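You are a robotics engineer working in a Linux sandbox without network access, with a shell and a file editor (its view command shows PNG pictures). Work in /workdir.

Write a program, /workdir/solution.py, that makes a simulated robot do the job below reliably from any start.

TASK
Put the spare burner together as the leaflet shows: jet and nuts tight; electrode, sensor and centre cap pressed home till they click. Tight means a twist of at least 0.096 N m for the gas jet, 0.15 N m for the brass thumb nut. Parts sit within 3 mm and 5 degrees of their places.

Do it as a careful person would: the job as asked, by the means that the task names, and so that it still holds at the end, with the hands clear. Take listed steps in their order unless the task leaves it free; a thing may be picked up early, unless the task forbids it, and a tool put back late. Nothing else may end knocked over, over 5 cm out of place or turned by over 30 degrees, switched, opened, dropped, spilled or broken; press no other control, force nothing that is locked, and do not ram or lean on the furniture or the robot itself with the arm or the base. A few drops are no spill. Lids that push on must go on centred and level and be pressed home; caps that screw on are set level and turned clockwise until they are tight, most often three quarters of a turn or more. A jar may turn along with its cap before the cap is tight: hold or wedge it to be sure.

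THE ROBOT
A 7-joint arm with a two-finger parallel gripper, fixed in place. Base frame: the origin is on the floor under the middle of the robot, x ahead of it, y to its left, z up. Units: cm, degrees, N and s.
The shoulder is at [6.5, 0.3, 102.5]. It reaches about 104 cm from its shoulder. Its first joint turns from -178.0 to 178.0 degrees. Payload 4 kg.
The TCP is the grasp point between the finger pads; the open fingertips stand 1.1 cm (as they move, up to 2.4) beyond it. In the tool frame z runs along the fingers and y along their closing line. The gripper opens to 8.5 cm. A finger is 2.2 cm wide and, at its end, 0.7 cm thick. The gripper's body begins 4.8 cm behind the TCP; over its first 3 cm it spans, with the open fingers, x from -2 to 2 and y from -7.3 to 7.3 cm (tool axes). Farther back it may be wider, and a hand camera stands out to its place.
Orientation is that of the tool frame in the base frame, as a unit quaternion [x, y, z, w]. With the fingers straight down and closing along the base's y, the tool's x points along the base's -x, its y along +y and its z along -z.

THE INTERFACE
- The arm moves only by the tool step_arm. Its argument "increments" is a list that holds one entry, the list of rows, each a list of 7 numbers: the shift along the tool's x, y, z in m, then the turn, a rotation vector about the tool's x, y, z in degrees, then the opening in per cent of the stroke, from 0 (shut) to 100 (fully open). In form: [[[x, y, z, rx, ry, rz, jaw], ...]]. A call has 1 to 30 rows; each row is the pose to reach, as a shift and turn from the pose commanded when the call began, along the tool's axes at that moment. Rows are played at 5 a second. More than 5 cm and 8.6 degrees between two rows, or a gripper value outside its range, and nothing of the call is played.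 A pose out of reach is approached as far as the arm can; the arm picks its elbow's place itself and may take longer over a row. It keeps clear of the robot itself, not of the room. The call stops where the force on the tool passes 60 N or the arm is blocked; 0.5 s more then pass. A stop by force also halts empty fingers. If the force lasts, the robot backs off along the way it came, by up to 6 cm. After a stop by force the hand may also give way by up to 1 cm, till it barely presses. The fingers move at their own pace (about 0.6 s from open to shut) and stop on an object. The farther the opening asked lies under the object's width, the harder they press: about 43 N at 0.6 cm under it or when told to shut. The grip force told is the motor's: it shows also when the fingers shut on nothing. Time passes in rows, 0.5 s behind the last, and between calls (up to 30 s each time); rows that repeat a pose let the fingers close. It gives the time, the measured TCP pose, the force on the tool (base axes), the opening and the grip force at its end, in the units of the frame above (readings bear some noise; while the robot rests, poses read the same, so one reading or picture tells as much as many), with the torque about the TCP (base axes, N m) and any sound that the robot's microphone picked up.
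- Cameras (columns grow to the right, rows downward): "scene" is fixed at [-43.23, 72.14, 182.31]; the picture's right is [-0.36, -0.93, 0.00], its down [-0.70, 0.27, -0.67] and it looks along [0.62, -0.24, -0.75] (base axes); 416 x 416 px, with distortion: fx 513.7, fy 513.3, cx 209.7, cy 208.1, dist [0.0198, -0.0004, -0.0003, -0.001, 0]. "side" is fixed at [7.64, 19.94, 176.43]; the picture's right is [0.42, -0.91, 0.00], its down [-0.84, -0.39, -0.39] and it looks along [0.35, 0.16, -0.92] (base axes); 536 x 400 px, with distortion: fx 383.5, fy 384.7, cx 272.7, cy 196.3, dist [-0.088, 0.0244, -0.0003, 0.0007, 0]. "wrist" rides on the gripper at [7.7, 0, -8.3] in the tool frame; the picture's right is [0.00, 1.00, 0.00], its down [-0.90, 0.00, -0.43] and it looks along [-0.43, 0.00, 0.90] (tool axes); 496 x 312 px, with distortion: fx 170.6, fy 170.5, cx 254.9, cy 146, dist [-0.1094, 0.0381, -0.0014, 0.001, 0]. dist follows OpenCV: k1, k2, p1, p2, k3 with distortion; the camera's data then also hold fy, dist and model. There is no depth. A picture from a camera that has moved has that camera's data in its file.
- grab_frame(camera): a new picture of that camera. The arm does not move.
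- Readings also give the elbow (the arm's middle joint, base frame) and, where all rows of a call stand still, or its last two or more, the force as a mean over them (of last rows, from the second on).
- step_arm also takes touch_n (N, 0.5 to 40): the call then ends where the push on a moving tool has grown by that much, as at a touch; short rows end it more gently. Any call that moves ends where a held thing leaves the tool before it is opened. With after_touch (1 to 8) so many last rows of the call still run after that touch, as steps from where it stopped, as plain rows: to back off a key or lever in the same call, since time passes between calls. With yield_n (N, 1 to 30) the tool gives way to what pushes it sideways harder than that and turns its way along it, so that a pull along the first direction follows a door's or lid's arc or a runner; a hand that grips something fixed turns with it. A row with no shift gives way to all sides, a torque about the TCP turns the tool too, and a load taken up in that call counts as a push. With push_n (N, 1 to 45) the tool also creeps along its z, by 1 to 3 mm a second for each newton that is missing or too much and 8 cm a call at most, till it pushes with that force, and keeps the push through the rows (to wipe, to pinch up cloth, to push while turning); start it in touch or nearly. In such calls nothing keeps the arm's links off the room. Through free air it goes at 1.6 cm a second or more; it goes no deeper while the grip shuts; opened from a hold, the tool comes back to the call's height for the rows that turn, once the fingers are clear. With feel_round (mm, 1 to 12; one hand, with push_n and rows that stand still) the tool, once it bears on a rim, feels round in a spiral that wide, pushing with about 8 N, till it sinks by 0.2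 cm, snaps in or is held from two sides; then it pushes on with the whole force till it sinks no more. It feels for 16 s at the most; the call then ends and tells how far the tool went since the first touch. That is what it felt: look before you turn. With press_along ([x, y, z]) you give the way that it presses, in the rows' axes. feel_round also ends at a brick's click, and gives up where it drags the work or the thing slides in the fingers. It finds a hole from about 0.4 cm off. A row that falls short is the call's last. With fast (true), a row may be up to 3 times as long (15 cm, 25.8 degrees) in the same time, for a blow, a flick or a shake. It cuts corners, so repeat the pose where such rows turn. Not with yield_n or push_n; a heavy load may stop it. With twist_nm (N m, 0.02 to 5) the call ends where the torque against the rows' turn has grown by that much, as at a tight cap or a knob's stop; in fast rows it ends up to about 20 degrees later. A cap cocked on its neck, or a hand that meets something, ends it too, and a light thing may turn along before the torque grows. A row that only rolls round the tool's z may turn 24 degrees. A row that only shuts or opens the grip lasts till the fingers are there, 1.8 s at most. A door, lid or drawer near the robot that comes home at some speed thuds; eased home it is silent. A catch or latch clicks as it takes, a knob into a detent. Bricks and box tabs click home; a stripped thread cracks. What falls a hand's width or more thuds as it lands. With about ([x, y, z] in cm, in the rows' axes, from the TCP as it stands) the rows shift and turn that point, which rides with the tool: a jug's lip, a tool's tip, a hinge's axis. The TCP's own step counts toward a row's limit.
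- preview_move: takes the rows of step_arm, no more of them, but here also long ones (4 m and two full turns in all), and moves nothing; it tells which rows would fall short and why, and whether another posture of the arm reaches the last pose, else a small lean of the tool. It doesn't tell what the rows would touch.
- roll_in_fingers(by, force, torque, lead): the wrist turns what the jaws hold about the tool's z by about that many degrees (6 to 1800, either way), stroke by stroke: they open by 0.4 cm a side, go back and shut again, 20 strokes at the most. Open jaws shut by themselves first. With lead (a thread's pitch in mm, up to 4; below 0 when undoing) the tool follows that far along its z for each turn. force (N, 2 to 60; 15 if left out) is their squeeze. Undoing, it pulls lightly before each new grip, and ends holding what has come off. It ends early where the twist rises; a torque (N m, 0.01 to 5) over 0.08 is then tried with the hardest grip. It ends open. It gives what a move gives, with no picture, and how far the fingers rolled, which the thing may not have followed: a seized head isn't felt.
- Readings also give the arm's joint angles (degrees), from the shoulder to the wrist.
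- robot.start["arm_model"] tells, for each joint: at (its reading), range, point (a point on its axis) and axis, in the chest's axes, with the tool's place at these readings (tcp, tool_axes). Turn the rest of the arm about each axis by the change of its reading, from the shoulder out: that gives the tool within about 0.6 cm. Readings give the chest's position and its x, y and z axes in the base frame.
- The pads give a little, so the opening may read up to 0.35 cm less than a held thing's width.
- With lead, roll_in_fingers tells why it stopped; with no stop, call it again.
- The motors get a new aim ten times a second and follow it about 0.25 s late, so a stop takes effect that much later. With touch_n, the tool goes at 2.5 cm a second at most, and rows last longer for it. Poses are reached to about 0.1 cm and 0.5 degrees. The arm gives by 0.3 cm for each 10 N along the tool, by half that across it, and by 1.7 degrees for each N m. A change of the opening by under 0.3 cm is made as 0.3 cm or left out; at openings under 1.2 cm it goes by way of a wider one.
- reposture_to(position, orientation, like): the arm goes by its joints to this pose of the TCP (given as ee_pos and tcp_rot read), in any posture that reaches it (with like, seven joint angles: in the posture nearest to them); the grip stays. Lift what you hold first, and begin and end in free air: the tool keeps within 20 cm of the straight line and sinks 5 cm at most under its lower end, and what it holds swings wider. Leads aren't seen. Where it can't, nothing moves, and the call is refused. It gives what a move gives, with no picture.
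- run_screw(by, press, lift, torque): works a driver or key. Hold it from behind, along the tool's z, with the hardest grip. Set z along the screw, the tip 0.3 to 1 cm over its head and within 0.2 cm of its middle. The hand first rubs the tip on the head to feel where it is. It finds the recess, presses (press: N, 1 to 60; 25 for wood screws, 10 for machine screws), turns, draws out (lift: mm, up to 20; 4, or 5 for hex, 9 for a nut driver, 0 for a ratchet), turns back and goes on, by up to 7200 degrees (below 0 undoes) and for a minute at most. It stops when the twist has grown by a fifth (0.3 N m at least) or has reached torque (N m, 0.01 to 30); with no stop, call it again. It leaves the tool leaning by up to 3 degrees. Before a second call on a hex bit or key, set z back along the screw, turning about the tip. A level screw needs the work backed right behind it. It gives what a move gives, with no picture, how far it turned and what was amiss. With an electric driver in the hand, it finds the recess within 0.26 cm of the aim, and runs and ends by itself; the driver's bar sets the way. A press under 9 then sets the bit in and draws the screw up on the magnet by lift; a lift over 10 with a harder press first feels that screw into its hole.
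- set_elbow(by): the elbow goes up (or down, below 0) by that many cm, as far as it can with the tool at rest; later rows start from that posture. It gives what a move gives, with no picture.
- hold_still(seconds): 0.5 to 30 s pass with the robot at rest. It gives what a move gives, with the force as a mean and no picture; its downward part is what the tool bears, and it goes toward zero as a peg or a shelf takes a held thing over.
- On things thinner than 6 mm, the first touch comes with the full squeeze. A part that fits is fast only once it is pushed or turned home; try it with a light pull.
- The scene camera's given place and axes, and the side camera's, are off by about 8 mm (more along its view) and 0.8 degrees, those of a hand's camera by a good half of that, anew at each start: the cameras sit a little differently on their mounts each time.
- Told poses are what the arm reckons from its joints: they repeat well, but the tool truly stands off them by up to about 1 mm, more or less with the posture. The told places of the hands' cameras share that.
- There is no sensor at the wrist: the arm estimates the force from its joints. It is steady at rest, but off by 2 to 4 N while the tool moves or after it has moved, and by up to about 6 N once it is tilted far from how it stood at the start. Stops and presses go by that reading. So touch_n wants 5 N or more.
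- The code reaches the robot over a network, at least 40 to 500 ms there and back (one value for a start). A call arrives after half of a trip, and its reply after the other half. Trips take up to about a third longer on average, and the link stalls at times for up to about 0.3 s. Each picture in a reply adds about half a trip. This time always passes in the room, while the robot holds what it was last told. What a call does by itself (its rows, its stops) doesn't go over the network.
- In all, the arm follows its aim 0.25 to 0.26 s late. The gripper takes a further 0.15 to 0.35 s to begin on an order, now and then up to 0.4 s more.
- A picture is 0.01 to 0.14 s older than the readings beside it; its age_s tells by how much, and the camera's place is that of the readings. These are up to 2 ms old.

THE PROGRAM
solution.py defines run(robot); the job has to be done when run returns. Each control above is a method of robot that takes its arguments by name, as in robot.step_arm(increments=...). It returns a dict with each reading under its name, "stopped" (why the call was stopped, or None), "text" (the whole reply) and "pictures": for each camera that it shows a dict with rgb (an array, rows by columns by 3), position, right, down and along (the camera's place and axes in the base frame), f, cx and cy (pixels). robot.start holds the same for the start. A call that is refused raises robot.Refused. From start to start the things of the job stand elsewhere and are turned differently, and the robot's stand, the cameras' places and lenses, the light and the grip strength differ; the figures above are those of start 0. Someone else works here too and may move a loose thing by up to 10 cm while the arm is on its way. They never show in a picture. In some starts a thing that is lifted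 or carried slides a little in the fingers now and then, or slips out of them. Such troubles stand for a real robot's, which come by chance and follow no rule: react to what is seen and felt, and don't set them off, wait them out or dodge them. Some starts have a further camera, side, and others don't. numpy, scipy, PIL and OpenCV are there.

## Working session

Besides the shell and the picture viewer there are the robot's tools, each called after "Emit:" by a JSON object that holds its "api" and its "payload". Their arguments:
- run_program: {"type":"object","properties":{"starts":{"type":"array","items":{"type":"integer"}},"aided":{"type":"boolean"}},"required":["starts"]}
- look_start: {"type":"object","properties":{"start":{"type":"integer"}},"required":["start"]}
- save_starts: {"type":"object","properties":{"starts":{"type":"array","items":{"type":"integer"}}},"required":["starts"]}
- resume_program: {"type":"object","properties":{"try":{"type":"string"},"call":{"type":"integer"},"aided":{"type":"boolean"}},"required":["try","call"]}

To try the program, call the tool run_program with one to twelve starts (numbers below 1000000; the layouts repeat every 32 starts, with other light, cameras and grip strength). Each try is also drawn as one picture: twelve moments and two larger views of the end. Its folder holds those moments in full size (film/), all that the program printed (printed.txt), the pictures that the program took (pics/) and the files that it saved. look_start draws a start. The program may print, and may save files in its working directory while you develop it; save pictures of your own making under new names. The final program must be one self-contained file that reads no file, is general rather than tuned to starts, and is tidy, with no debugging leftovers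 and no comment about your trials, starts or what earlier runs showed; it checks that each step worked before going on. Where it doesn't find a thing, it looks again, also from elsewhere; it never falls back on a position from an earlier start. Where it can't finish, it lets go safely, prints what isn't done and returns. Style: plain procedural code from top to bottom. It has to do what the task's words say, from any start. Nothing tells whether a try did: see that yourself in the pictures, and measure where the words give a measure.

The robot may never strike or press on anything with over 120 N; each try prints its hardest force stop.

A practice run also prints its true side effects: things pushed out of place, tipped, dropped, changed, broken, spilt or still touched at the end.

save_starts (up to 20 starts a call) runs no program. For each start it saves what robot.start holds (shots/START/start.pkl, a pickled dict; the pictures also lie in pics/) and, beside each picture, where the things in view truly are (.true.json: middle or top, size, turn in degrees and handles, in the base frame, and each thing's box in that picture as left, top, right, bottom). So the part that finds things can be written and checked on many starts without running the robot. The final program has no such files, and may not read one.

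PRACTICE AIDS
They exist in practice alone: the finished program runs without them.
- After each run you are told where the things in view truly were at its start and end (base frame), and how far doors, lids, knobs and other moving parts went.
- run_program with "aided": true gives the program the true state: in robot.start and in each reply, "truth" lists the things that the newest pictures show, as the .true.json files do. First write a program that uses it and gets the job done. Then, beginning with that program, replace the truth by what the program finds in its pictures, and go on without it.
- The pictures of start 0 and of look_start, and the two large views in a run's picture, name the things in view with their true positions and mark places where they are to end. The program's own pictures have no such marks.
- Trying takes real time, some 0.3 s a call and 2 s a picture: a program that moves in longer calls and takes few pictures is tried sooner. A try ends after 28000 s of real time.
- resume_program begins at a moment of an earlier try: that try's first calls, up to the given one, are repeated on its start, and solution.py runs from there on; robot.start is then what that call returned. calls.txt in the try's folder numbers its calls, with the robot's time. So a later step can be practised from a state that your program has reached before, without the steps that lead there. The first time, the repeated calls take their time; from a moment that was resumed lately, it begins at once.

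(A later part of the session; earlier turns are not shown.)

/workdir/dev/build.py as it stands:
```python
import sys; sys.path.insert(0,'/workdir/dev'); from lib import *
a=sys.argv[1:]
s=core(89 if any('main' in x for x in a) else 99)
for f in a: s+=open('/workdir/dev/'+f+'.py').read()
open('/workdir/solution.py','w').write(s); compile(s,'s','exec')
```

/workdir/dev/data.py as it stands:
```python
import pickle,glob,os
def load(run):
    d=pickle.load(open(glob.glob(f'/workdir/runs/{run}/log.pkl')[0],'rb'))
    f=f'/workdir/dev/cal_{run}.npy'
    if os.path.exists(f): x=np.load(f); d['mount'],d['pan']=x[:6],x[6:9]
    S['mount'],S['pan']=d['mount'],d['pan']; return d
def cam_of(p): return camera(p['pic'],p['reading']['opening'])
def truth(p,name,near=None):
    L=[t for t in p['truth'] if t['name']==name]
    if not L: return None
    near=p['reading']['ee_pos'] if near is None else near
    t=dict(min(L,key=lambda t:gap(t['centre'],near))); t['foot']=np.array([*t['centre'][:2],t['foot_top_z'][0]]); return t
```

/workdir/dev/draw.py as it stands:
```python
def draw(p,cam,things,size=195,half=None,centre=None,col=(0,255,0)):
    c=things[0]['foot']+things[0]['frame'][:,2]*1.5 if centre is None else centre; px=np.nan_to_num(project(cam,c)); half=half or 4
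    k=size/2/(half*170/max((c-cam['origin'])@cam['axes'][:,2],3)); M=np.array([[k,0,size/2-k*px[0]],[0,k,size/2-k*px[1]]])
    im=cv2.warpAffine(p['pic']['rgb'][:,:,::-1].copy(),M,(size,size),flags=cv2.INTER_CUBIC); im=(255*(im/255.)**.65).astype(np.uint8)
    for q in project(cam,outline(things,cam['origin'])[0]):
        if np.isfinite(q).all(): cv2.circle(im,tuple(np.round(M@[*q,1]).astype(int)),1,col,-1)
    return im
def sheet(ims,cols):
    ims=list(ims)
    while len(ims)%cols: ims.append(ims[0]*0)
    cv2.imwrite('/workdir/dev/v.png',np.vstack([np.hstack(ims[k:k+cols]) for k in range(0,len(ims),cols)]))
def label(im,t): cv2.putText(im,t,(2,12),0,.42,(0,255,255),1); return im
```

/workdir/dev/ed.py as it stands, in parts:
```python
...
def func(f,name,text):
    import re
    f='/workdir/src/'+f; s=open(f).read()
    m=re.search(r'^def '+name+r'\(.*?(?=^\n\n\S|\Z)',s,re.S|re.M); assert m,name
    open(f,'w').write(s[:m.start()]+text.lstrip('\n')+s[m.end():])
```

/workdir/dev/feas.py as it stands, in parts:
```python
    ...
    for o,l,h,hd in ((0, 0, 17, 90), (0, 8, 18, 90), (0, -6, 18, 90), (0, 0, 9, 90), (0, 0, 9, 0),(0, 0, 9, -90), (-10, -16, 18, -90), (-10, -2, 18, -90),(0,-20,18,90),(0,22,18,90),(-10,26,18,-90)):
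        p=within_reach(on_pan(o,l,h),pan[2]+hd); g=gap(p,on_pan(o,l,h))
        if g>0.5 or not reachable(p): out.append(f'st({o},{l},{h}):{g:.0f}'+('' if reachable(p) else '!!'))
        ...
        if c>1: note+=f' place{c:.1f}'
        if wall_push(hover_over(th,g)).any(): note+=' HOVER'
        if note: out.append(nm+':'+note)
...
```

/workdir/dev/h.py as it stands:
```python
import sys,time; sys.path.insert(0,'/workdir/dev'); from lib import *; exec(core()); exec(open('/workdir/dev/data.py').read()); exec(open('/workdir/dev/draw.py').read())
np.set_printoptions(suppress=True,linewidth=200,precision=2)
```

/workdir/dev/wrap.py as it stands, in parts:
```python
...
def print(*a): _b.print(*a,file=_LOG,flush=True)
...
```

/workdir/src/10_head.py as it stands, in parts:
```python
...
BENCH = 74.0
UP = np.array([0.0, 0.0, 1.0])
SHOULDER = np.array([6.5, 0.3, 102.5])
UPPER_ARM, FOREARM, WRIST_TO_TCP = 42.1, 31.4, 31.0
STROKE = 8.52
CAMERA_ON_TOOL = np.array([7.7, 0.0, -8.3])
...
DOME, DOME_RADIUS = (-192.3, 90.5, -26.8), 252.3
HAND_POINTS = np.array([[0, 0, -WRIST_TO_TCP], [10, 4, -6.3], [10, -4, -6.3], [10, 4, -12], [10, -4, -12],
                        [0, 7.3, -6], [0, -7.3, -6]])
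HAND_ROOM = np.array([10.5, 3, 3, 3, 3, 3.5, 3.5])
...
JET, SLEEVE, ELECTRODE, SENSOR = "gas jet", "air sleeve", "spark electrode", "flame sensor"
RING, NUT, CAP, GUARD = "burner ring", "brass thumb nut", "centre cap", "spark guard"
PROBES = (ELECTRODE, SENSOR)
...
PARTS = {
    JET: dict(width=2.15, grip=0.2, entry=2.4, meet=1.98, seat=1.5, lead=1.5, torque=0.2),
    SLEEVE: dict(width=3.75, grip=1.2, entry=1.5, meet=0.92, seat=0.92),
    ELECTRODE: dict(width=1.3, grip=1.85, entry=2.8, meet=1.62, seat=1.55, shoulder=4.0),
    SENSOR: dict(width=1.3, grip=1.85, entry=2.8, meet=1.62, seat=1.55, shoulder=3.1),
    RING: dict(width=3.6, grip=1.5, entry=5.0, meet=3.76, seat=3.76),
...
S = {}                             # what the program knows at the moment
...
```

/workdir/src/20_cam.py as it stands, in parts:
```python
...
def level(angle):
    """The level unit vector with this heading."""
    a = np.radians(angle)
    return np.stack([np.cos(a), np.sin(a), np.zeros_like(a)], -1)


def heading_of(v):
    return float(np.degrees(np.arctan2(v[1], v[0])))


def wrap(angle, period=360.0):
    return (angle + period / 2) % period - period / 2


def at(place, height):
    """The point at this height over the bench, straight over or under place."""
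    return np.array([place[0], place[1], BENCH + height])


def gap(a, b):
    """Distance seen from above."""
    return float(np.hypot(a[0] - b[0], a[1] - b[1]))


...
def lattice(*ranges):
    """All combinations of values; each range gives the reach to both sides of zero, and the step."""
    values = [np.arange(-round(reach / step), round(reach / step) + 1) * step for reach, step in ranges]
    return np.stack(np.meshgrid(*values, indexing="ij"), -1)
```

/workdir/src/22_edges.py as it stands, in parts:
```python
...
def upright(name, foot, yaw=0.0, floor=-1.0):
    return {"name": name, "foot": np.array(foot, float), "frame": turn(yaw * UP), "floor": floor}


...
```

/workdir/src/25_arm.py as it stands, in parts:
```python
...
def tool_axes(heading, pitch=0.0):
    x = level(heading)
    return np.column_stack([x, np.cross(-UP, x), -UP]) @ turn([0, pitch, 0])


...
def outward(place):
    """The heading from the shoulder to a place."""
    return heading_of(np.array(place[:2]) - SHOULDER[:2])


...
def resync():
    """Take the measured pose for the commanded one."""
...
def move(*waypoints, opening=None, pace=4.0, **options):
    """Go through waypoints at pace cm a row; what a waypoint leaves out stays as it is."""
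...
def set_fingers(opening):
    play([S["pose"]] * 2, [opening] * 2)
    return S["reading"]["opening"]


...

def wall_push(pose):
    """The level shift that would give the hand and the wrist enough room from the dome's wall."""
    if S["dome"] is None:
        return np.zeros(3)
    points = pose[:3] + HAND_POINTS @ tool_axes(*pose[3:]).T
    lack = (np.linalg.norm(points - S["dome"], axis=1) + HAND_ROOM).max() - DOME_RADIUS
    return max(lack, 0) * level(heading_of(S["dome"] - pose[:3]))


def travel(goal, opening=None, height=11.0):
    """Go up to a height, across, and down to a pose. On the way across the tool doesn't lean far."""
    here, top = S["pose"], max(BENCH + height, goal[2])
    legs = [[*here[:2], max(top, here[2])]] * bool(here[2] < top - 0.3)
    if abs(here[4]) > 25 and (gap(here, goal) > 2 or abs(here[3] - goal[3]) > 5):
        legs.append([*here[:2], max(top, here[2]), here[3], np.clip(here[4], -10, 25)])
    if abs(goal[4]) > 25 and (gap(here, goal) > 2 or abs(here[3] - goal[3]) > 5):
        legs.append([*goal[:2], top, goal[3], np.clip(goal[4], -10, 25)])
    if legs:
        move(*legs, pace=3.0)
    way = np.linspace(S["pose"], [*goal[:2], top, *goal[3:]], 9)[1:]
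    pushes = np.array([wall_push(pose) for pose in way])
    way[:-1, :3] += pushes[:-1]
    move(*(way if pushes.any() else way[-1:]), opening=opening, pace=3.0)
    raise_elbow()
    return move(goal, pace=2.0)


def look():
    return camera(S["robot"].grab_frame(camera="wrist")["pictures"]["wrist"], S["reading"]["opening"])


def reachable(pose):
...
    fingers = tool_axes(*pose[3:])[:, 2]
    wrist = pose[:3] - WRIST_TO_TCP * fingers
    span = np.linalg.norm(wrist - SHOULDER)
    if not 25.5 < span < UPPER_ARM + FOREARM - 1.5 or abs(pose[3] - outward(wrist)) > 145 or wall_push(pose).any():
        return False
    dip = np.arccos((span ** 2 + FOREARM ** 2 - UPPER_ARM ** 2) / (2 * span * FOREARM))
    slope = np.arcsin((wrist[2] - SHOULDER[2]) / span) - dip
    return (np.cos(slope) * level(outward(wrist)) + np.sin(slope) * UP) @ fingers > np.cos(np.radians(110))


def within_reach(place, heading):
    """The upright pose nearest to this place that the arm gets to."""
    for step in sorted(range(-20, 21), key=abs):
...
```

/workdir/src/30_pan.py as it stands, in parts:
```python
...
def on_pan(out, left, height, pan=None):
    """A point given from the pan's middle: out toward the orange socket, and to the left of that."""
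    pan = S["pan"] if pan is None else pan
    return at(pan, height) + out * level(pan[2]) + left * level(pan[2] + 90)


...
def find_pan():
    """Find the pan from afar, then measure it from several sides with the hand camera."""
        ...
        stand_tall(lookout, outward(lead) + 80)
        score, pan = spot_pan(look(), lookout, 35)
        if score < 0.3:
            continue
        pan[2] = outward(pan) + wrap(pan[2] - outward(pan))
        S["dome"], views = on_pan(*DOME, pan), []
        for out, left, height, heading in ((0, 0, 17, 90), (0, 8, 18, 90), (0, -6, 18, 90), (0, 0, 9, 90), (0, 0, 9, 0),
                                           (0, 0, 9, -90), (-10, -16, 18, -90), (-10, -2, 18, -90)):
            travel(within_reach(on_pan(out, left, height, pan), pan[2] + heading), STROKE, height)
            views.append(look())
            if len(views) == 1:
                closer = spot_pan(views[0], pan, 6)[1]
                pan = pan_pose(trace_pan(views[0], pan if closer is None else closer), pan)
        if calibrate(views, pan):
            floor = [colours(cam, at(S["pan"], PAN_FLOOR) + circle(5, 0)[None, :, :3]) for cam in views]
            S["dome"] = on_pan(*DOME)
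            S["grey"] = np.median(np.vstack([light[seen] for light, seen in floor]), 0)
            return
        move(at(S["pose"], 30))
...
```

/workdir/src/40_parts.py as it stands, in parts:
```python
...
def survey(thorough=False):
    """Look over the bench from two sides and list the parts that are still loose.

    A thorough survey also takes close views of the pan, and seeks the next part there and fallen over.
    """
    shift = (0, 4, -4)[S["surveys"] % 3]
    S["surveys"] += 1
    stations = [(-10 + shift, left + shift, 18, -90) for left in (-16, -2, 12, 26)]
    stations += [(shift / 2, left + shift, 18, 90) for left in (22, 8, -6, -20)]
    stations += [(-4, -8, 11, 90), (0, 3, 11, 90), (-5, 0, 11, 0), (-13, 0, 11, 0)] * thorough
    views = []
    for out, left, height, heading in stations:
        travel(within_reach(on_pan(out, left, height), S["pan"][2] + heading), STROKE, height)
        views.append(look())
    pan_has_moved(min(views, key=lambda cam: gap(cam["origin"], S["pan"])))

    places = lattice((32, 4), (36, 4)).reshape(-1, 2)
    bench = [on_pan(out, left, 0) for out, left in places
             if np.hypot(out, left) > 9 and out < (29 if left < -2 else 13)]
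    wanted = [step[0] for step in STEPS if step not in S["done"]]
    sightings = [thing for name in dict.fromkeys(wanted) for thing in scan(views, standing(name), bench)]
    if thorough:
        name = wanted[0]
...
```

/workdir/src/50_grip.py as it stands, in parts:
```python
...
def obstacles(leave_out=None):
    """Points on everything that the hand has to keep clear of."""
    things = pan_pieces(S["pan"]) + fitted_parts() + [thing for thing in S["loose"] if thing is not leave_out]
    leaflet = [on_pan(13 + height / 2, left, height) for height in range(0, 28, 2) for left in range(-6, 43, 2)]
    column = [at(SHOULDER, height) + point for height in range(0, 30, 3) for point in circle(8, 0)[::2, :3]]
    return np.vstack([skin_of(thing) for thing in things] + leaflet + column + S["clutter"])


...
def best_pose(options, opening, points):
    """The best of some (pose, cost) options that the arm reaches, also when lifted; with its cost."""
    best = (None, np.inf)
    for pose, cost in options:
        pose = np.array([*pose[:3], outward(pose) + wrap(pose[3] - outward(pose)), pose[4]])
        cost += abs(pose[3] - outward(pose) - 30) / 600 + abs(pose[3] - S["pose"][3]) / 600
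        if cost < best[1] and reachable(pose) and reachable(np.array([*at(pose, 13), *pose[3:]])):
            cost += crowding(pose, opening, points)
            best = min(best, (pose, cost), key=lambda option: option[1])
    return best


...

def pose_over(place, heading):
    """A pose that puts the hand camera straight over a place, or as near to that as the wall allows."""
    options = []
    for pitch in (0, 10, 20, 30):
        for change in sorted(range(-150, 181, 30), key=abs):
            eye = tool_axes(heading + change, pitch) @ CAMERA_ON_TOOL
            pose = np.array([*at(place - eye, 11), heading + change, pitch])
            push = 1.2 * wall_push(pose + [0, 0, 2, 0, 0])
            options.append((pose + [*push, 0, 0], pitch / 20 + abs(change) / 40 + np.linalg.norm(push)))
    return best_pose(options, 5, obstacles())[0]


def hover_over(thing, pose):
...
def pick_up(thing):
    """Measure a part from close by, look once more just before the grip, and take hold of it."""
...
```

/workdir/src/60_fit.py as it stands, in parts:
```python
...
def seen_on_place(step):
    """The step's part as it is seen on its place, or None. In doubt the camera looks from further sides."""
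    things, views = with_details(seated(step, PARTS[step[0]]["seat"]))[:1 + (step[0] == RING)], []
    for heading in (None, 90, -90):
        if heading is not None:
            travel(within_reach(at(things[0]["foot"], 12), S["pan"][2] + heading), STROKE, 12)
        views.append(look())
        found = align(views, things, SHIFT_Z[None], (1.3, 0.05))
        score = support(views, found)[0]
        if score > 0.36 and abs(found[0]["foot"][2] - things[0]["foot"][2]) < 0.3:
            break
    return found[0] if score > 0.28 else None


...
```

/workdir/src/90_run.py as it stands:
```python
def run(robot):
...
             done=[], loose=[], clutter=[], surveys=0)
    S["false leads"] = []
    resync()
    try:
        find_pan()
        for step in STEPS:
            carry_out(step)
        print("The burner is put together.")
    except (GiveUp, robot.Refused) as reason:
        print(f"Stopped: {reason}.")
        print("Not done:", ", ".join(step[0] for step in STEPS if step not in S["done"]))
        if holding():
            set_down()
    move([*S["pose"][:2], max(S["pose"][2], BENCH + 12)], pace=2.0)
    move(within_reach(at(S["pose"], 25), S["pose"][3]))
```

```bash
cd /workdir && cat > dev/t.py <<'E'
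exec(open('/workdir/dev/h.py').read())
d=load('018_start31'); seen=set()
for i,p in enumerate(d['pics']):
    for t in p['truth'] or []:
        if t['name']==NUT and t['tilt']>5 and (t['tilt']//20,round(t['centre'][0])) not in seen:
            seen.add((t['tilt']//20,round(t['centre'][0]))); print(i,p['tag'],t)
print([(i,p['tag'][:7]) for i,p in enumerate(d['pics']) if i>36 and 'pick' in p['tag']])
E
python3 dev/t.py
```

```text
62 survey {'name': 'brass thumb nut', 'centre': [19.8, 50.9, 75.1], 'size': [2.5, 2.5, 2.2], 'yaw': -6.0, 'tilt': 180, 'foot_top_z': [74.0, 76.2]}
76 survey {'name': 'brass thumb nut', 'centre': [24.7, 46.5, 75.2], 'size': [2.5, 2.5, 2.2], 'yaw': 51.0, 'tilt': 90, 'foot_top_z': [73.5, 76.8]}
[(38, 'pick_up'), (39, 'pick_up'), (42, 'pick_up'), (43, 'pick_up'), (46, 'pick_up'), (47, 'pick_up'), (60, 'pick_up'), (61, 'pick_up'), (74, 'pick_up'), (75, 'pick_up'), (88, 'pick_up'), (89, 'pick_up'), (102, 'pick_up'), (115, 'pick_up'), (140, 'pick_up'), (141, 'pick_up')]
```

```bash
cd /workdir && python3 - <<'E'
import sys; sys.path.insert(0,'/workdir/dev'); from ed import *
sub('25_arm.py','''def wall_push(pose):
    """The level shift that would give the hand and the wrist enough room from the dome's wall."""
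    if S["dome"] is None:
        return np.zeros(3)
    points = pose[:3] + HAND_POINTS @ tool_axes(*pose[3:]).T
    lack = (np.linalg.norm(points - S["dome"], axis=1) + HAND_ROOM).max() - DOME_RADIUS
    return max(lack, 0) * level(heading_of(S["dome"] - pose[:3]))


''','')
sub('25_arm.py','''    pushes = np.array([wall_push(pose) for pose in way])
    way[:-1, :3] += pushes[:-1]
    move(*(way if pushes.any() else way[-1:]), opening=opening, pace=3.0)
''','''    detour = [] if all(map(reachable, way[:-1])) else map(within_reach, way[:-1])
    move(*detour, way[-1], opening=opening, pace=2.5)
''')
func('25_arm.py','reachable','''
def reachable(pose):
    """Whether the arm, elbow up, gets to this pose with some room left in its joints and toward the wall."""
    axes = tool_axes(*pose[3:])
    hand = pose[:3] + HAND_POINTS @ axes.T
    if S["dome"] is not None and (np.linalg.norm(hand - S["dome"], axis=1) + HAND_ROOM).max() > DOME_RADIUS:
        return False
    wrist, span = hand[0], np.linalg.norm(hand[0] - SHOULDER)
    if not 25.5 < span < UPPER_ARM + FOREARM - 1.5 or abs(pose[3] - outward(wrist)) > 145:
        return False
    dip = np.arccos((span ** 2 + FOREARM ** 2 - UPPER_ARM ** 2) / (2 * span * FOREARM))
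    slope = np.arcsin((wrist[2] - SHOULDER[2]) / span) - dip
    return (np.cos(slope) * level(outward(wrist)) + np.sin(slope) * UP) @ axes[:, 2] > np.cos(np.radians(110))
''')
func('25_arm.py','within_reach','''
def within_reach(pose):
    """The nearest pose, in toward the shoulder or out from it, that the arm gets to."""
    shifted = (pose + [*(step * level(outward(pose))), 0, 0] for step in sorted(range(-20, 21), key=abs))
    return next(filter(reachable, shifted), pose)


def look_from(place, heading):
    """A picture with the open hand upright at or near a place."""
    heading = outward(place) + np.clip(heading - outward(place), -140, 140)
    travel(within_reach(np.array([*place, heading, 0.0])), STROKE, place[2] - BENCH)
    return look()
''')
sub('30_pan.py','''            travel(within_reach(on_pan(out, left, height, pan), pan[2] + heading), STROKE, height)
            views.append(look())
''','''            views.append(look_from(on_pan(out, left, height, pan), pan[2] + heading))
''')
sub('40_parts.py','''    views = []
    for out, left, height, heading in stations:
        travel(within_reach(on_pan(out, left, height), S["pan"][2] + heading), STROKE, height)
        views.append(look())
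''','''    views = [look_from(on_pan(out, left, height), S["pan"][2] + heading) for out, left, height, heading in stations]
''')
sub('60_fit.py','''        if heading is not None:
            travel(within_reach(at(things[0]["foot"], 12), S["pan"][2] + heading), STROKE, 12)
        views.append(look())
''','''        views.append(look() if heading is None else look_from(at(things[0]["foot"], 12), S["pan"][2] + heading))
''')
sub('90_run.py','''    move(within_reach(at(S["pose"], 25), S["pose"][3]))''','''    move(within_reach(np.array([*at(S["pose"], 25), S["pose"][3], 0.0])))''')
func('50_grip.py','pose_over','''
def pose_over(place, heading):
    """A pose that puts the hand camera straight over a place, or as nearly as the arm gets."""
    options = []
    for pitch in (0, 10, 20, 30):
        for change in sorted(range(-150, 181, 30), key=abs):
            eye = tool_axes(heading + change, pitch) @ CAMERA_ON_TOOL
            pose = np.array([*at(place - eye, 11), outward(place) + wrap(heading + change - outward(place)), pitch])
            near = within_reach(pose + [0, 0, 2, 0, 0]) - [0, 0, 2, 0, 0]
            options.append((near, pitch / 20 + abs(change) / 40 + gap(near, pose)))
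    return best_pose(options, 5, obstacles())[0]
''')
E
cat > dev/main_data2.py <<'E'

def run(robot):
    S.update(robot=robot, reading=robot.start, opening=STROKE, mount=np.zeros(6), snaps=0, held=None, dome=None,
             done=[], loose=[], clutter=[], surveys=0)
    S["false leads"] = []
    resync(); find_pan(); survey()
    rng=np.random.default_rng(int(S['pan'][0]*1000)%1000)
    for thing in list(S['loose']):
        name=thing['name']
        if name==RING: continue
        for again in range(2):
            if not pick_up(thing): break
            S["loose"] = [o for o in S["loose"] if o is not thing]
            p=S['pose'].copy(); tilt=rng.choice([0,0,25,45]) if not again else 50
            move(p+[0,0,2,0,0],pace=1); move(p+[0,0,rng.uniform(5,8),0,0])
            goal=S['pose']+[0,0,0,0,tilt]
            if not reachable(goal): goal=S['pose']-[0,0,0,0,min(tilt,30)]
            if reachable(goal): move(goal)
            S['held']=None; set_fingers(PARTS[name]['width']+1.5); move([*at(S['pose'],14),S['pose'][3],0]); robot.hold_still(seconds=3)
            look_from(at(p,16),p[3])
            L=[t for t in robot.now if t['name']==name]; t=min(L,key=lambda t:gap(t['centre'],p))
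            print('   DROPPED',name,'release tilt',tilt,'moved',round(gap(t['centre'],p),1),t)
            if t['centre'][2]<70: break
            c=np.array(t['centre'])
            if t['tilt']<10 and not again and name not in PROBES:
                thing=upright(name,at(c,0)); S['loose'].append(thing); continue
            S['case']=(name,c)
            lo=pose_over(c,outward(c)+60)
            if lo is not None: travel(lo,STROKE); look()
            for h in (-110,-35,35,110):
                look_from(at(c,9),outward(c)+h)
                look_from(at(c+7*level(outward(c)+h),9),outward(c)+h)
            S['case']=None
            S['clutter']+=[c+d for d in lattice((1.5,1.5),(1.5,1.5),(1,1)).reshape(-1,3)]
            break
    survey(True)
E
python3 dev/build.py main_data2 wrap; python3 dev/feas.py | egrep '^(7|12|19|23|25|27|28|31) '
```

```text
Traceback (most recent call last):
  File "/workdir/dev/feas.py", line 11, in <module>
    p=within_reach(on_pan(o,l,h),pan[2]+hd); g=gap(p,on_pan(o,l,h))
TypeError: within_reach() takes 1 positional argument but 2 were given
```

```bash
cd /workdir && sed -i 's/p=within_reach(on_pan(o,l,h),pan\[2\]+hd)/q=on_pan(o,l,h); p=within_reach(np.array([*q,outward(q)+np.clip(pan[2]+hd-outward(q),-140,140),0]))/; s/if wall_push(hover_over(th,g)).any()/if not reachable(hover_over(th,g))/' dev/feas.py; python3 dev/feas.py | egrep '^(7|12|19|23|25|27|28|31) '
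```

```text
7 st(0,22,18):1 | cap: p-20 look-120/10
12 electrode: p20 | sensor: p-20 look-90/10
19 electrode: p10 | sensor: p-10 look-90/10 | nut: p-10 look60/0 | nut: look30/0
23 jet: look60/0 | sleeve: p-20 look-90/20
25 electrode: p10 | sensor: p-10 look-90/10
27 st(0,22,18):1 | guard: p-30 look-150/10
28 jet: p-10 look-120/0 | sleeve: p-20 look-180/10 | sensor: p10
31 st(0,22,18):4 | electrode: p20 look0/10 | sensor: p10 | ring: p10
```

Emit:
{"api": "run_program", "payload": {"starts": [2,4,8,11,26,5], "aided": true}}

```text
start 2: the program ran to its end; ended at 720 s after 573 calls; force stops 0; side effects: wb guard on the floor; picture: runs/021_start2/film.png
truly, at the start (base frame, cm): air sleeve middle [51.3, 16.9, 75.4], turned 20.0 degrees; burner ring middle [24.8, 53.0, 75.5], turned 50.0 degrees; spark guard middle [58.0, 23.2, 77.1], turned 82.0 degrees; gas jet middle [33.2, 19.3, 74.9], turned 171.0 degrees; centre cap middle [46.9, 10.5, 74.7], turned 0.0 degrees; spark electrode middle [58.1, 38.2, 77.0], turned -77.0 degrees; flame sensor middle [59.4, 32.8, 77.1], turned -77.0 degrees; brass thumb nut middle [44.9, 18.1, 75.1], turned -35.0 degrees; brass thumb nut middle [37.3, 13.1, 75.1], turned 147.0 degrees
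truly, at the end (base frame, cm): air sleeve middle [55.0, 21.3, 75.4], turned 17.0 degrees; burner ring middle [24.8, 53.0, 75.5], turned 50.0 degrees; spark guard middle [50.8, -152.6, 1.5], turned 134.0 degrees; gas jet middle [33.2, 22.3, 74.9], turned 158.0 degrees; centre cap middle [44.8, 8.2, 74.7], turned 32.0 degrees; spark electrode middle [58.0, 38.2, 77.0], turned -82.0 degrees; flame sensor middle [59.2, 32.7, 77.1], turned -57.0 degrees; brass thumb nut middle [46.2, 21.1, 75.2], turned -26.0 degrees; brass thumb nut middle [35.9, 9.8, 75.2], turned 161.0 degrees; burner pan middle [39.7, 38.4, 76.5], turned -45.0 degrees; probe holder middle [58.6, 35.5, 75.0], turned -77.0 degrees; burner leaflet middle [43.9, 68.0, 87.3], turned -45.0 degrees

start 4: the program ran to its end; ended at 572 s after 461 calls; force stops 0; side effects: wb sensor on the floor; wb nut on the floor; picture: runs/021_start4/film.png
truly, at the start (base frame, cm): air sleeve middle [56.0, 24.0, 75.4], turned -67.0 degrees; burner ring middle [24.4, 57.6, 75.5], turned 55.0 degrees; spark guard middle [50.0, 26.7, 77.1], turned -37.0 degrees; gas jet middle [40.7, 19.0, 74.9], turned -116.0 degrees; centre cap middle [48.8, 19.5, 74.7], turned 2.0 degrees; spark electrode middle [58.3, 37.9, 77.0], turned -55.0 degrees; flame sensor middle [61.5, 33.3, 77.1], turned -55.0 degrees; brass thumb nut middle [5.5, 48.1, 75.1], turned 164.0 degrees; brass thumb nut middle [30.0, 23.6, 75.1], turned -135.0 degrees
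truly, at the end (base frame, cm): air sleeve middle [61.1, 25.3, 75.4], turned -72.0 degrees; burner ring middle [24.4, 57.6, 75.5], turned 55.0 degrees; spark guard middle [50.6, 28.8, 77.1], turned -22.0 degrees; gas jet middle [40.2, 21.8, 74.9], turned -137.0 degrees; centre cap middle [50.4, 24.7, 74.7], turned 30.0 degrees; spark electrode middle [73.9, 40.1, 74.7], turned 5.0 degrees; flame sensor middle [-34.3, 36.5, 0.7], turned -52.0 degrees; brass thumb nut middle [8.6, 48.8, 75.1], turned 6.0 degrees; brass thumb nut middle [28.6, 81.7, 1.1], turned -1.0 degrees; burner pan middle [39.7, 43.4, 76.5], turned -45.0 degrees; probe holder middle [59.9, 35.5, 75.0], turned -54.0 degrees; burner leaflet middle [43.9, 73.0, 87.3], turned -45.0 degrees

start 8: the program ran to its end; ended at 797 s after 496 calls; force stops 0; side effects: wb guard on the floor; picture: runs/021_start8/film.png
truly, at the start (base frame, cm): air sleeve middle [42.4, 27.1, 75.4], turned 127.0 degrees; burner ring middle [15.7, 65.0, 75.5], turned 47.0 degrees; spark guard middle [35.2, 18.2, 77.1], turned 121.0 degrees; gas jet middle [48.2, 26.6, 74.9], turned -117.0 degrees; centre cap middle [32.0, 28.4, 74.7], turned -144.0 degrees; spark electrode middle [47.4, 48.8, 77.0], turned -58.0 degrees; flame sensor middle [50.4, 44.0, 77.1], turned -58.0 degrees; brass thumb nut middle [24.1, 24.7, 75.1], turned -49.0 degrees; brass thumb nut middle [6.3, 46.4, 75.1], turned 18.0 degrees; probe holder middle [48.9, 46.4, 75.0], turned -58.0 degrees
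truly, at the end (base frame, cm): air sleeve middle [39.2, 33.5, 75.4], turned -88.0 degrees; burner ring middle [15.7, 65.0, 75.5], turned 47.0 degrees; spark guard middle [55.5, 20.5, 1.6], turned 58.0 degrees; gas jet middle [46.9, 32.6, 74.9], turned -160.0 degrees; centre cap middle [32.0, 30.9, 74.7], turned -152.0 degrees; spark electrode middle [42.1, 42.7, 74.7], turned 156.0 degrees; flame sensor middle [50.4, 44.0, 77.2], turned -49.0 degrees; brass thumb nut middle [24.6, 20.7, 75.2], turned -2.0 degrees; brass thumb nut middle [4.6, 50.1, 75.2], turned -16.0 degrees; burner pan middle [29.7, 48.4, 76.5], turned -45.0 degrees; probe holder middle [49.0, 46.4, 75.0], turned -58.0 degrees; burner leaflet middle [33.9, 78.0, 87.3], turned -45.0 degrees

start 11: the program ran to its end; ended at 595 s after 494 calls; force stops 0; side effects: wb mixer on the floor; picture: runs/021_start11/film.png
truly, at the start (base frame, cm): air sleeve middle [54.2, 37.4, 75.4], turned 73.0 degrees; burner ring middle [21.7, 68.6, 75.5], turned 45.0 degrees; spark guard middle [40.7, 34.9, 77.1], turned -151.0 degrees; gas jet middle [32.7, 28.0, 74.9], turned -179.0 degrees; centre cap middle [42.2, 28.1, 74.7], turned -31.0 degrees; spark electrode middle [52.5, 49.7, 77.0], turned -58.0 degrees; flame sensor middle [55.4, 45.0, 77.1], turned -58.0 degrees; brass thumb nut middle [4.4, 64.8, 75.1], turned 41.0 degrees; brass thumb nut middle [15.0, 52.1, 75.1], turned -177.0 degrees; burner pan middle [34.7, 53.4, 76.5], turned -45.0 degrees; probe holder middle [53.9, 47.3, 75.0], turned -58.0 degrees
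truly, at the end (base frame, cm): air sleeve middle [-68.4, -92.5, 1.8], turned 6.0 degrees; burner ring middle [21.7, 68.6, 75.5], turned 45.0 degrees; spark guard middle [36.3, 34.8, 75.5], turned -85.0 degrees; gas jet middle [29.1, 33.5, 74.9], turned -161.0 degrees; centre cap middle [48.5, 38.9, 74.7], turned -164.0 degrees; spark electrode middle [54.2, 48.2, 76.7], turned 175.0 degrees; flame sensor middle [55.5, 45.0, 77.1], turned -81.0 degrees; brass thumb nut middle [-0.5, 68.1, 75.1], turned 81.0 degrees; brass thumb nut middle [13.2, 55.3, 75.2], turned -149.0 degrees; burner pan middle [34.7, 53.4, 76.5], turned -45.0 degrees; probe holder middle [54.0, 47.4, 75.0], turned -58.0 degrees; burner leaflet middle [38.9, 83.0, 87.3], turned -45.0 degrees

start 26: the program ran to its end; ended at 683 s after 588 calls; force stops 0; side effects: wb mixer on the floor; picture: runs/021_start26/film.png
truly, at the start (base frame, cm): air sleeve middle [34.3, 25.4, 75.4], turned 2.0 degrees; burner ring middle [26.7, 63.6, 75.5], turned 45.0 degrees; spark guard middle [46.9, 17.0, 77.1], turned -112.0 degrees; gas jet middle [13.6, 48.5, 74.9], turned 168.0 degrees; centre cap middle [49.4, 27.9, 74.7], turned 132.0 degrees; spark electrode middle [58.5, 42.9, 77.0], turned -52.0 degrees; flame sensor middle [61.9, 38.5, 77.1], turned -52.0 degrees; brass thumb nut middle [20.9, 45.4, 75.1], turned -22.0 degrees; brass thumb nut middle [39.5, 22.2, 75.1], turned 103.0 degrees; probe holder middle [60.2, 40.7, 75.0], turned -52.0 degrees; burner pan middle [39.7, 48.4, 76.5], turned -45.0 degrees
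truly, at the end (base frame, cm): air sleeve middle [-27.7, -141.1, 1.8], turned 81.0 degrees; burner ring middle [26.7, 63.6, 75.5], turned 45.0 degrees; spark guard middle [46.9, 20.8, 75.5], turned 172.0 degrees; gas jet middle [11.8, 50.6, 74.9], turned -177.0 degrees; centre cap middle [52.0, 34.9, 74.7], turned -152.0 degrees; spark electrode middle [58.5, 42.9, 77.0], turned -40.0 degrees; brass thumb nut middle [25.1, 40.3, 75.2], turned -67.0 degrees; brass thumb nut middle [40.7, 22.9, 75.2], turned 21.0 degrees; burner pan middle [39.7, 48.4, 76.5], turned -45.0 degrees; probe holder middle [60.2, 40.7, 75.0], turned -52.0 degrees; burner leaflet middle [44.1, 75.1, 87.3], turned -48.0 degrees

start 5: the program ran to its end; ended at 892 s after 583 calls; force stops 0; side effects: none; picture: runs/021_start5/film.png
truly, at the start (base frame, cm): air sleeve middle [45.2, -20.6, 75.4], turned -59.0 degrees; burner ring middle [51.1, 25.7, 75.5], turned -11.0 degrees; spark guard middle [37.4, -11.8, 77.1], turned -55.0 degrees; gas jet middle [34.7, -6.9, 74.9], turned -155.0 degrees; centre cap middle [34.1, -19.2, 74.7], turned 54.0 degrees; spark electrode middle [61.4, -17.0, 77.0], turned -61.0 degrees; flame sensor middle [64.1, -21.9, 77.1], turned -61.0 degrees; brass thumb nut middle [30.2, -3.3, 75.1], turned -88.0 degrees; brass thumb nut middle [32.3, 22.2, 75.1], turned 27.0 degrees
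truly, at the end (base frame, cm): air sleeve middle [53.0, -19.0, 75.4], turned -48.0 degrees; burner ring middle [51.1, 25.7, 75.5], turned -11.0 degrees; spark guard middle [39.9, -11.3, 75.5], turned -79.0 degrees; gas jet middle [11.3, -13.9, 5.5], turned -127.0 degrees; centre cap middle [31.0, -18.0, 74.7], turned 80.0 degrees; brass thumb nut middle [27.1, -2.2, 75.1], turned -92.0 degrees; brass thumb nut middle [35.1, 17.6, 75.1], turned 37.0 degrees; burner pan middle [51.7, 2.6, 76.5], turned -90.0 degrees; probe holder middle [62.7, -19.4, 75.0], turned -61.0 degrees; burner leaflet middle [75.6, 20.6, 87.3], turned -90.0 degrees
```

```bash
cd /workdir && for s in 2 4 8 11 26 5; do echo S$s; grep -h DROPPED runs/021_start$s/log.txt | sed "s/{'name.*'centre'://; s/'size.*'yaw'://; s/'foot_top_z'://; s/   DROPPED//; s/release //" | awk '{printf "%s ; ", $0} NR%2==0{print ""}' | cut -c1-260; echo; done
```

```text
S2
 centre cap tilt 0 moved 0.1  [46.7, 10.6, 74.7],  -1.0, 'tilt': 0,  [74.0, 75.4]} ;  centre cap tilt 50 moved 3.0  [44.8, 8.2, 74.7],  32.0, 'tilt': 0,  [74.0, 75.4]} ; 
 brass thumb nut tilt 0 moved 0.1  [37.3, 13.1, 75.1],  144.0, 'tilt': 0,  [74.0, 76.2]} ;  brass thumb nut tilt 50 moved 3.6  [35.9, 9.8, 75.2],  161.0, 'tilt': 90,  [73.5, 76.8]} ; 
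 brass thumb nut tilt 25 moved 3.2  [46.2, 21.1, 75.2],  -26.0, 'tilt': 90,  [73.5, 76.8]} ;  spark electrode tilt 0 moved 0.1  [58.1, 38.2, 77.0],  -82.0, 'tilt': 0,  [74.6, 79.5]} ; 
 air sleeve tilt 0 moved 1.6  [52.8, 16.7, 75.4],  24.0, 'tilt': 0,  [74.0, 76.8]} ;  air sleeve tilt 50 moved 5.2  [55.0, 21.3, 75.4],  17.0, 'tilt': 0,  [74.0, 76.8]} ; 
 spark guard tilt 25 moved 175.9  [50.8, -152.6, 1.5],  134.0, 'tilt': 90,  [-0.5, 3.4]} ;  gas jet tilt 0 moved 0.1  [33.1, 19.2, 74.9],  178.0, 'tilt': 0,  [74.0, 75.8]} ; 
 gas jet tilt 50 moved 3.0  [33.2, 22.3, 74.9],  158.0, 'tilt': 0,  [74.0, 75.8]} ;  flame sensor tilt 0 moved 0.2  [59.2, 32.7, 77.1],  -57.0, 'tilt': 0,  [74.6, 79.7]} ; 

S4
 centre cap tilt 25 moved 2.4  [48.5, 21.8, 74.7],  27.0, 'tilt': 0,  [74.0, 75.4]} ;  centre cap tilt 50 moved 3.5  [50.4, 24.7, 74.7],  30.0, 'tilt': 0,  [74.0, 75.4]} ; 
 brass thumb nut tilt 0 moved 34.8  [5.5, 48.1, 75.1],  164.0, 'tilt': 0,  [74.0, 76.2]} ;  brass thumb nut tilt 50 moved 3.1  [8.6, 48.8, 75.1],  6.0, 'tilt': 180,  [74.0, 76.2]} ; 
 spark electrode tilt 0 moved 2.1  [60.0, 36.6, 76.7],  -131.0, 'tilt': 90,  [75.8, 77.5]} ;  air sleeve tilt 0 moved 0.9  [55.2, 23.9, 75.4],  -73.0, 'tilt': 0,  [74.0, 76.8]} ; 
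 air sleeve tilt 50 moved 5.9  [61.1, 25.3, 75.4],  -72.0, 'tilt': 0,  [74.0, 76.8]} ;  gas jet tilt 0 moved 0.1  [40.8, 18.9, 74.9],  -109.0, 'tilt': 0,  [74.0, 75.8]} ; 
 gas jet tilt 50 moved 2.9  [40.2, 21.8, 74.9],  -137.0, 'tilt': 0,  [74.0, 75.8]} ;  flame sensor tilt 45 moved 96.0  [-34.3, 36.5, 0.7],  -52.0, 'tilt': 90,  [-0.2, 1.5]} ; 

S8
 centre cap tilt 25 moved 2.5  [32.0, 30.9, 74.7],  -153.0, 'tilt': 0,  [74.0, 75.4]} ;  centre cap tilt 50 moved 0.0  [32.0, 30.9, 74.7],  -152.0, 'tilt': 0,  [74.0, 75.4]} ; 
 brass thumb nut tilt 45 moved 4.1  [24.6, 20.7, 75.2],  -2.0, 'tilt': 90,  [73.5, 76.8]} ;  brass thumb nut tilt 25 moved 4.2  [4.6, 50.1, 75.2],  -16.0, 'tilt': 90,  [73.5, 76.8]} ; 
 spark guard tilt 0 moved 20.4  [55.5, 20.5, 1.6],  58.0, 'tilt': 93,  [-0.2, 3.3]} ;  spark electrode tilt 25 moved 8.2  [42.1, 42.7, 74.7],  156.0, 'tilt': 90,  [73.9, 75.4]} ; 
 air sleeve tilt 25 moved 7.1  [39.2, 33.5, 75.4],  -88.0, 'tilt': 180,  [74.0, 76.8]} ;  gas jet tilt 25 moved 6.2  [46.9, 32.6, 74.9],  -160.0, 'tilt': 132,  [73.1, 76.7]} ; 
 flame sensor tilt 0 moved 0.0  [50.4, 44.0, 77.2],  -49.0, 'tilt': 0,  [74.6, 79.7]} ; 

S11
 centre cap tilt 0 moved 0.7  [42.9, 27.8, 74.7],  -29.0, 'tilt': 0,  [74.0, 75.4]} ;  centre cap tilt 50 moved 12.5  [48.5, 38.9, 74.7],  -164.0, 'tilt': 0,  [74.0, 75.4]} ; 
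 brass thumb nut tilt 25 moved 6.0  [-0.5, 68.1, 75.1],  81.0, 'tilt': 180,  [74.0, 76.2]} ;  brass thumb nut tilt 25 moved 3.7  [13.2, 55.3, 75.2],  -149.0, 'tilt': 90,  [73.5, 76.8]} ; 
 spark electrode tilt 25 moved 2.2  [54.1, 48.2, 76.7],  173.0, 'tilt': 90,  [75.9, 77.4]} ;  spark guard tilt 0 moved 4.3  [36.3, 34.8, 75.5],  -85.0, 'tilt': 90,  [73.5, 77.4]} ; 
 air sleeve tilt 45 moved 178.7  [-68.4, -92.5, 1.8],  6.0, 'tilt': 90,  [-0.9, 4.5]} ;  gas jet tilt 25 moved 6.5  [29.1, 33.5, 74.9],  -161.0, 'tilt': 132,  [73.1, 76.7]} ; 
 flame sensor tilt 0 moved 0.0  [55.5, 45.0, 77.1],  -81.0, 'tilt': 0,  [74.6, 79.7]} ; 

S26
 centre cap tilt 45 moved 3.1  [50.6, 30.7, 74.7],  -168.0, 'tilt': 0,  [74.0, 75.4]} ;  centre cap tilt 50 moved 4.5  [52.0, 34.9, 74.7],  -152.0, 'tilt': 0,  [74.0, 75.4]} ; 
 brass thumb nut tilt 0 moved 0.0  [21.0, 45.4, 75.1],  -12.0, 'tilt': 0,  [74.0, 76.2]} ;  brass thumb nut tilt 50 moved 6.4  [25.1, 40.3, 75.2],  -67.0, 'tilt': 90,  [73.5, 76.8]} ; 
 spark guard tilt 25 moved 2.4  [47.0, 19.1, 77.1],  -107.0, 'tilt': 0,  [74.0, 80.2]} ;  spark guard tilt 50 moved 1.9  [46.9, 20.8, 75.5],  172.0, 'tilt': 90,  [74.0, 76.9]} ; 
 brass thumb nut tilt 0 moved 0.1  [39.6, 22.2, 75.1],  110.0, 'tilt': 0,  [74.0, 76.2]} ;  brass thumb nut tilt 50 moved 1.3  [40.7, 22.9, 75.2],  21.0, 'tilt': 90,  [73.5, 76.8]} ; 
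 air sleeve tilt 0 moved 0.2  [34.3, 25.5, 75.4],  4.0, 'tilt': 0,  [74.0, 76.8]} ;  air sleeve tilt 50 moved 177.7  [-27.7, -141.1, 1.8],  81.0, 'tilt': 90,  [-0.5, 4.2]} ; 
 spark electrode tilt 0 moved 0.1  [58.5, 42.9, 77.0],  -40.0, 'tilt': 0,  [74.6, 79.5]} ;  gas jet tilt 0 moved 0.2  [13.6, 48.5, 74.9],  162.0, 'tilt': 0,  [74.0, 75.8]} ; 
 gas jet tilt 50 moved 2.9  [11.8, 50.6, 74.9],  -177.0, 'tilt': 0,  [74.0, 75.8]} ;  flame sensor tilt 0 moved 0.3  [61.9, 38.6, 77.1],  -43.0, 'tilt': 0,  [74.6, 79.7]} ; 

S5
 centre cap tilt 0 moved 1.9  [32.9, -17.6, 74.7],  82.0, 'tilt': 0,  [74.0, 75.4]} ;  centre cap tilt 50 moved 1.9  [31.0, -18.0, 74.7],  80.0, 'tilt': 0,  [74.0, 75.4]} ; 
 brass thumb nut tilt 0 moved 0.2  [30.2, -3.4, 75.1],  -108.0, 'tilt': 0,  [74.0, 76.2]} ;  brass thumb nut tilt 50 moved 3.3  [27.1, -2.2, 75.1],  -92.0, 'tilt': 180,  [74.0, 76.2]} ; 
 brass thumb nut tilt 0 moved 0.0  [32.3, 22.2, 75.1],  24.0, 'tilt': 0,  [74.0, 76.2]} ;  brass thumb nut tilt 50 moved 5.4  [35.1, 17.6, 75.1],  37.0, 'tilt': 180,  [74.0, 76.2]} ; 
 spark guard tilt 0 moved 2.5  [39.9, -11.3, 75.5],  -79.0, 'tilt': 90,  [73.5, 77.4]} ;  spark electrode tilt 0 moved 0.1  [61.3, -17.1, 77.0],  -73.0, 'tilt': 0,  [74.6, 79.5]} ; 
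 air sleeve tilt 45 moved 3.1  [48.3, -20.2, 75.4],  -63.0, 'tilt': 0,  [74.0, 76.8]} ;  air sleeve tilt 50 moved 4.8  [53.0, -19.0, 75.4],  -48.0, 'tilt': 0,  [74.0, 76.8]} ; 
 flame sensor tilt 0 moved 0.1  [64.1, -21.9, 77.1],  -73.0, 'tilt': 0,  [74.6, 79.7]} ;  gas jet tilt 0 moved 0.0  [34.7, -6.9, 74.9],  -149.0, 'tilt': 0,  [74.0, 75.8]} ; 
 gas jet tilt 50 moved 24.5  [11.3, -13.9, 5.5],  -127.0, 'tilt': 132,  [4.0, 7.0]} ; 
```

```bash
cd /workdir && cat > dev/cases.py <<'E'
def cases():
    for s in (2,4,8,11,26,5):
        d=load(f'021_start{s}'); groups={}
        for p in d['pics']:
            c=p['state'].get('case')
            if c is not None: groups.setdefault((c[0],tuple(c[1])),[]).append(p)
        for (name,c),ps in groups.items():
            S.update({k:v for k,v in ps[0]['state'].items()})
            ts=[truth(p,name,c) for p in ps if p['truth']]; t=[t for t in ts if t][-1]
            yield s,name,t,ps
E
cat > dev/t.py <<'E'
exec(open('/workdir/dev/h.py').read()); exec(open('/workdir/dev/cases.py').read())
ims=[]
for s,name,t,ps in cases():
    if t['tilt']<10 and (s,name) not in ((2,SLEEVE),): continue
    if name==NUT and s in (8,26,5): continue
    for i in (0,3,4):
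        p=ps[i]; cam=cam_of(p); th=upright(name,[0,0,0])
        ims.append(label(draw(p,cam,[th],size=150,half=3.5,centre=np.array(t['centre'])),f"{s} {name.split()[-1]} {t['tilt']}"))
sheet(ims,9)
E
python3 dev/t.py
```

```text
(no output)
```

View /workdir/dev/v.png

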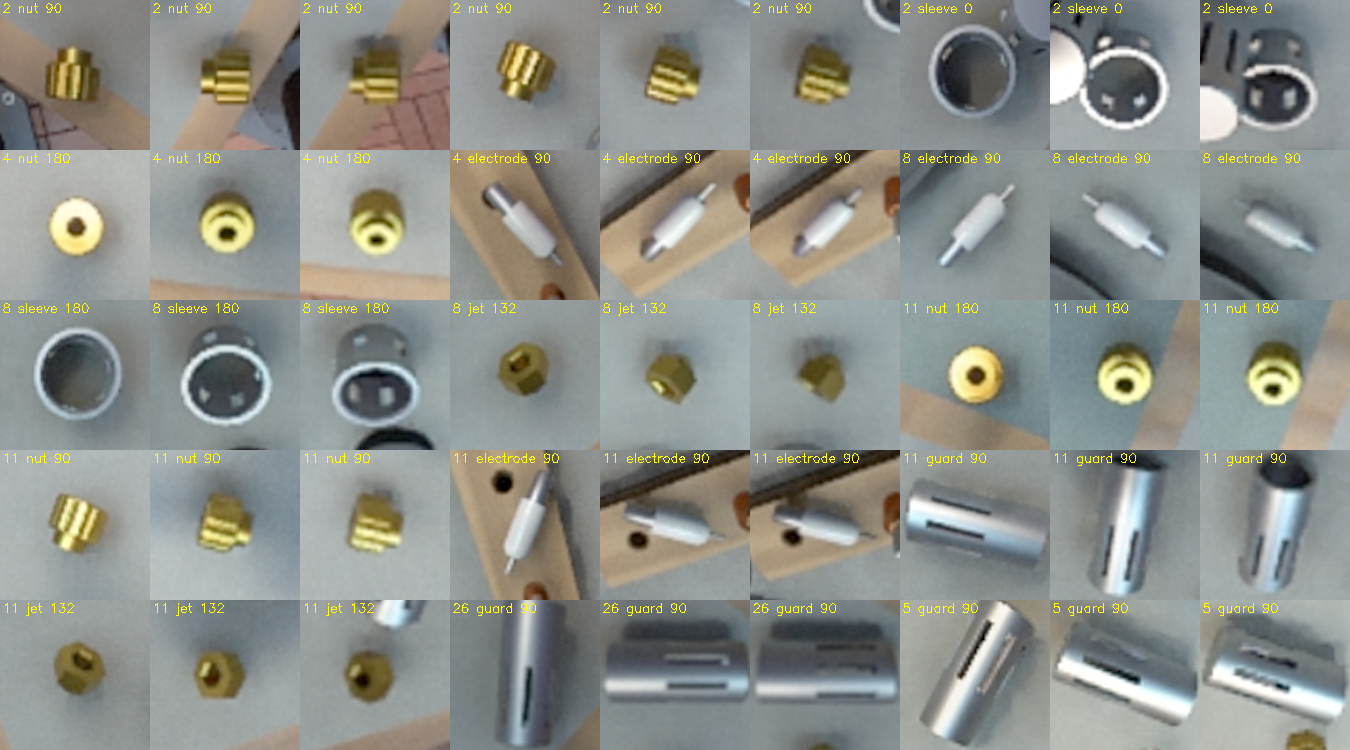

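```bash
cd /workdir && cat > dev/t.py <<'E'
exec(open('/workdir/dev/h.py').read()); exec(open('/workdir/dev/cases.py').read())
ims=[]
for s,name,t,ps in cases():
    if (s,name) not in ((11,GUARD),(5,GUARD),(8,JET),(8,SLEEVE),(2,SLEEVE),(11,NUT)) or (name==NUT and t['tilt']!=90): continue
    for i in range(1,9):
        p=ps[i]; cam=cam_of(p); th=upright(name,[0,0,0])
        ims.append(label(draw(p,cam,[th],size=160,half=4.5 if name==GUARD else 2.6,centre=np.array(t['centre'])),f"{s} {name.split()[-1]} {t['tilt']} v{i}"))
sheet(ims,8)
E
python3 dev/t.py
```

```text
(no output)
```

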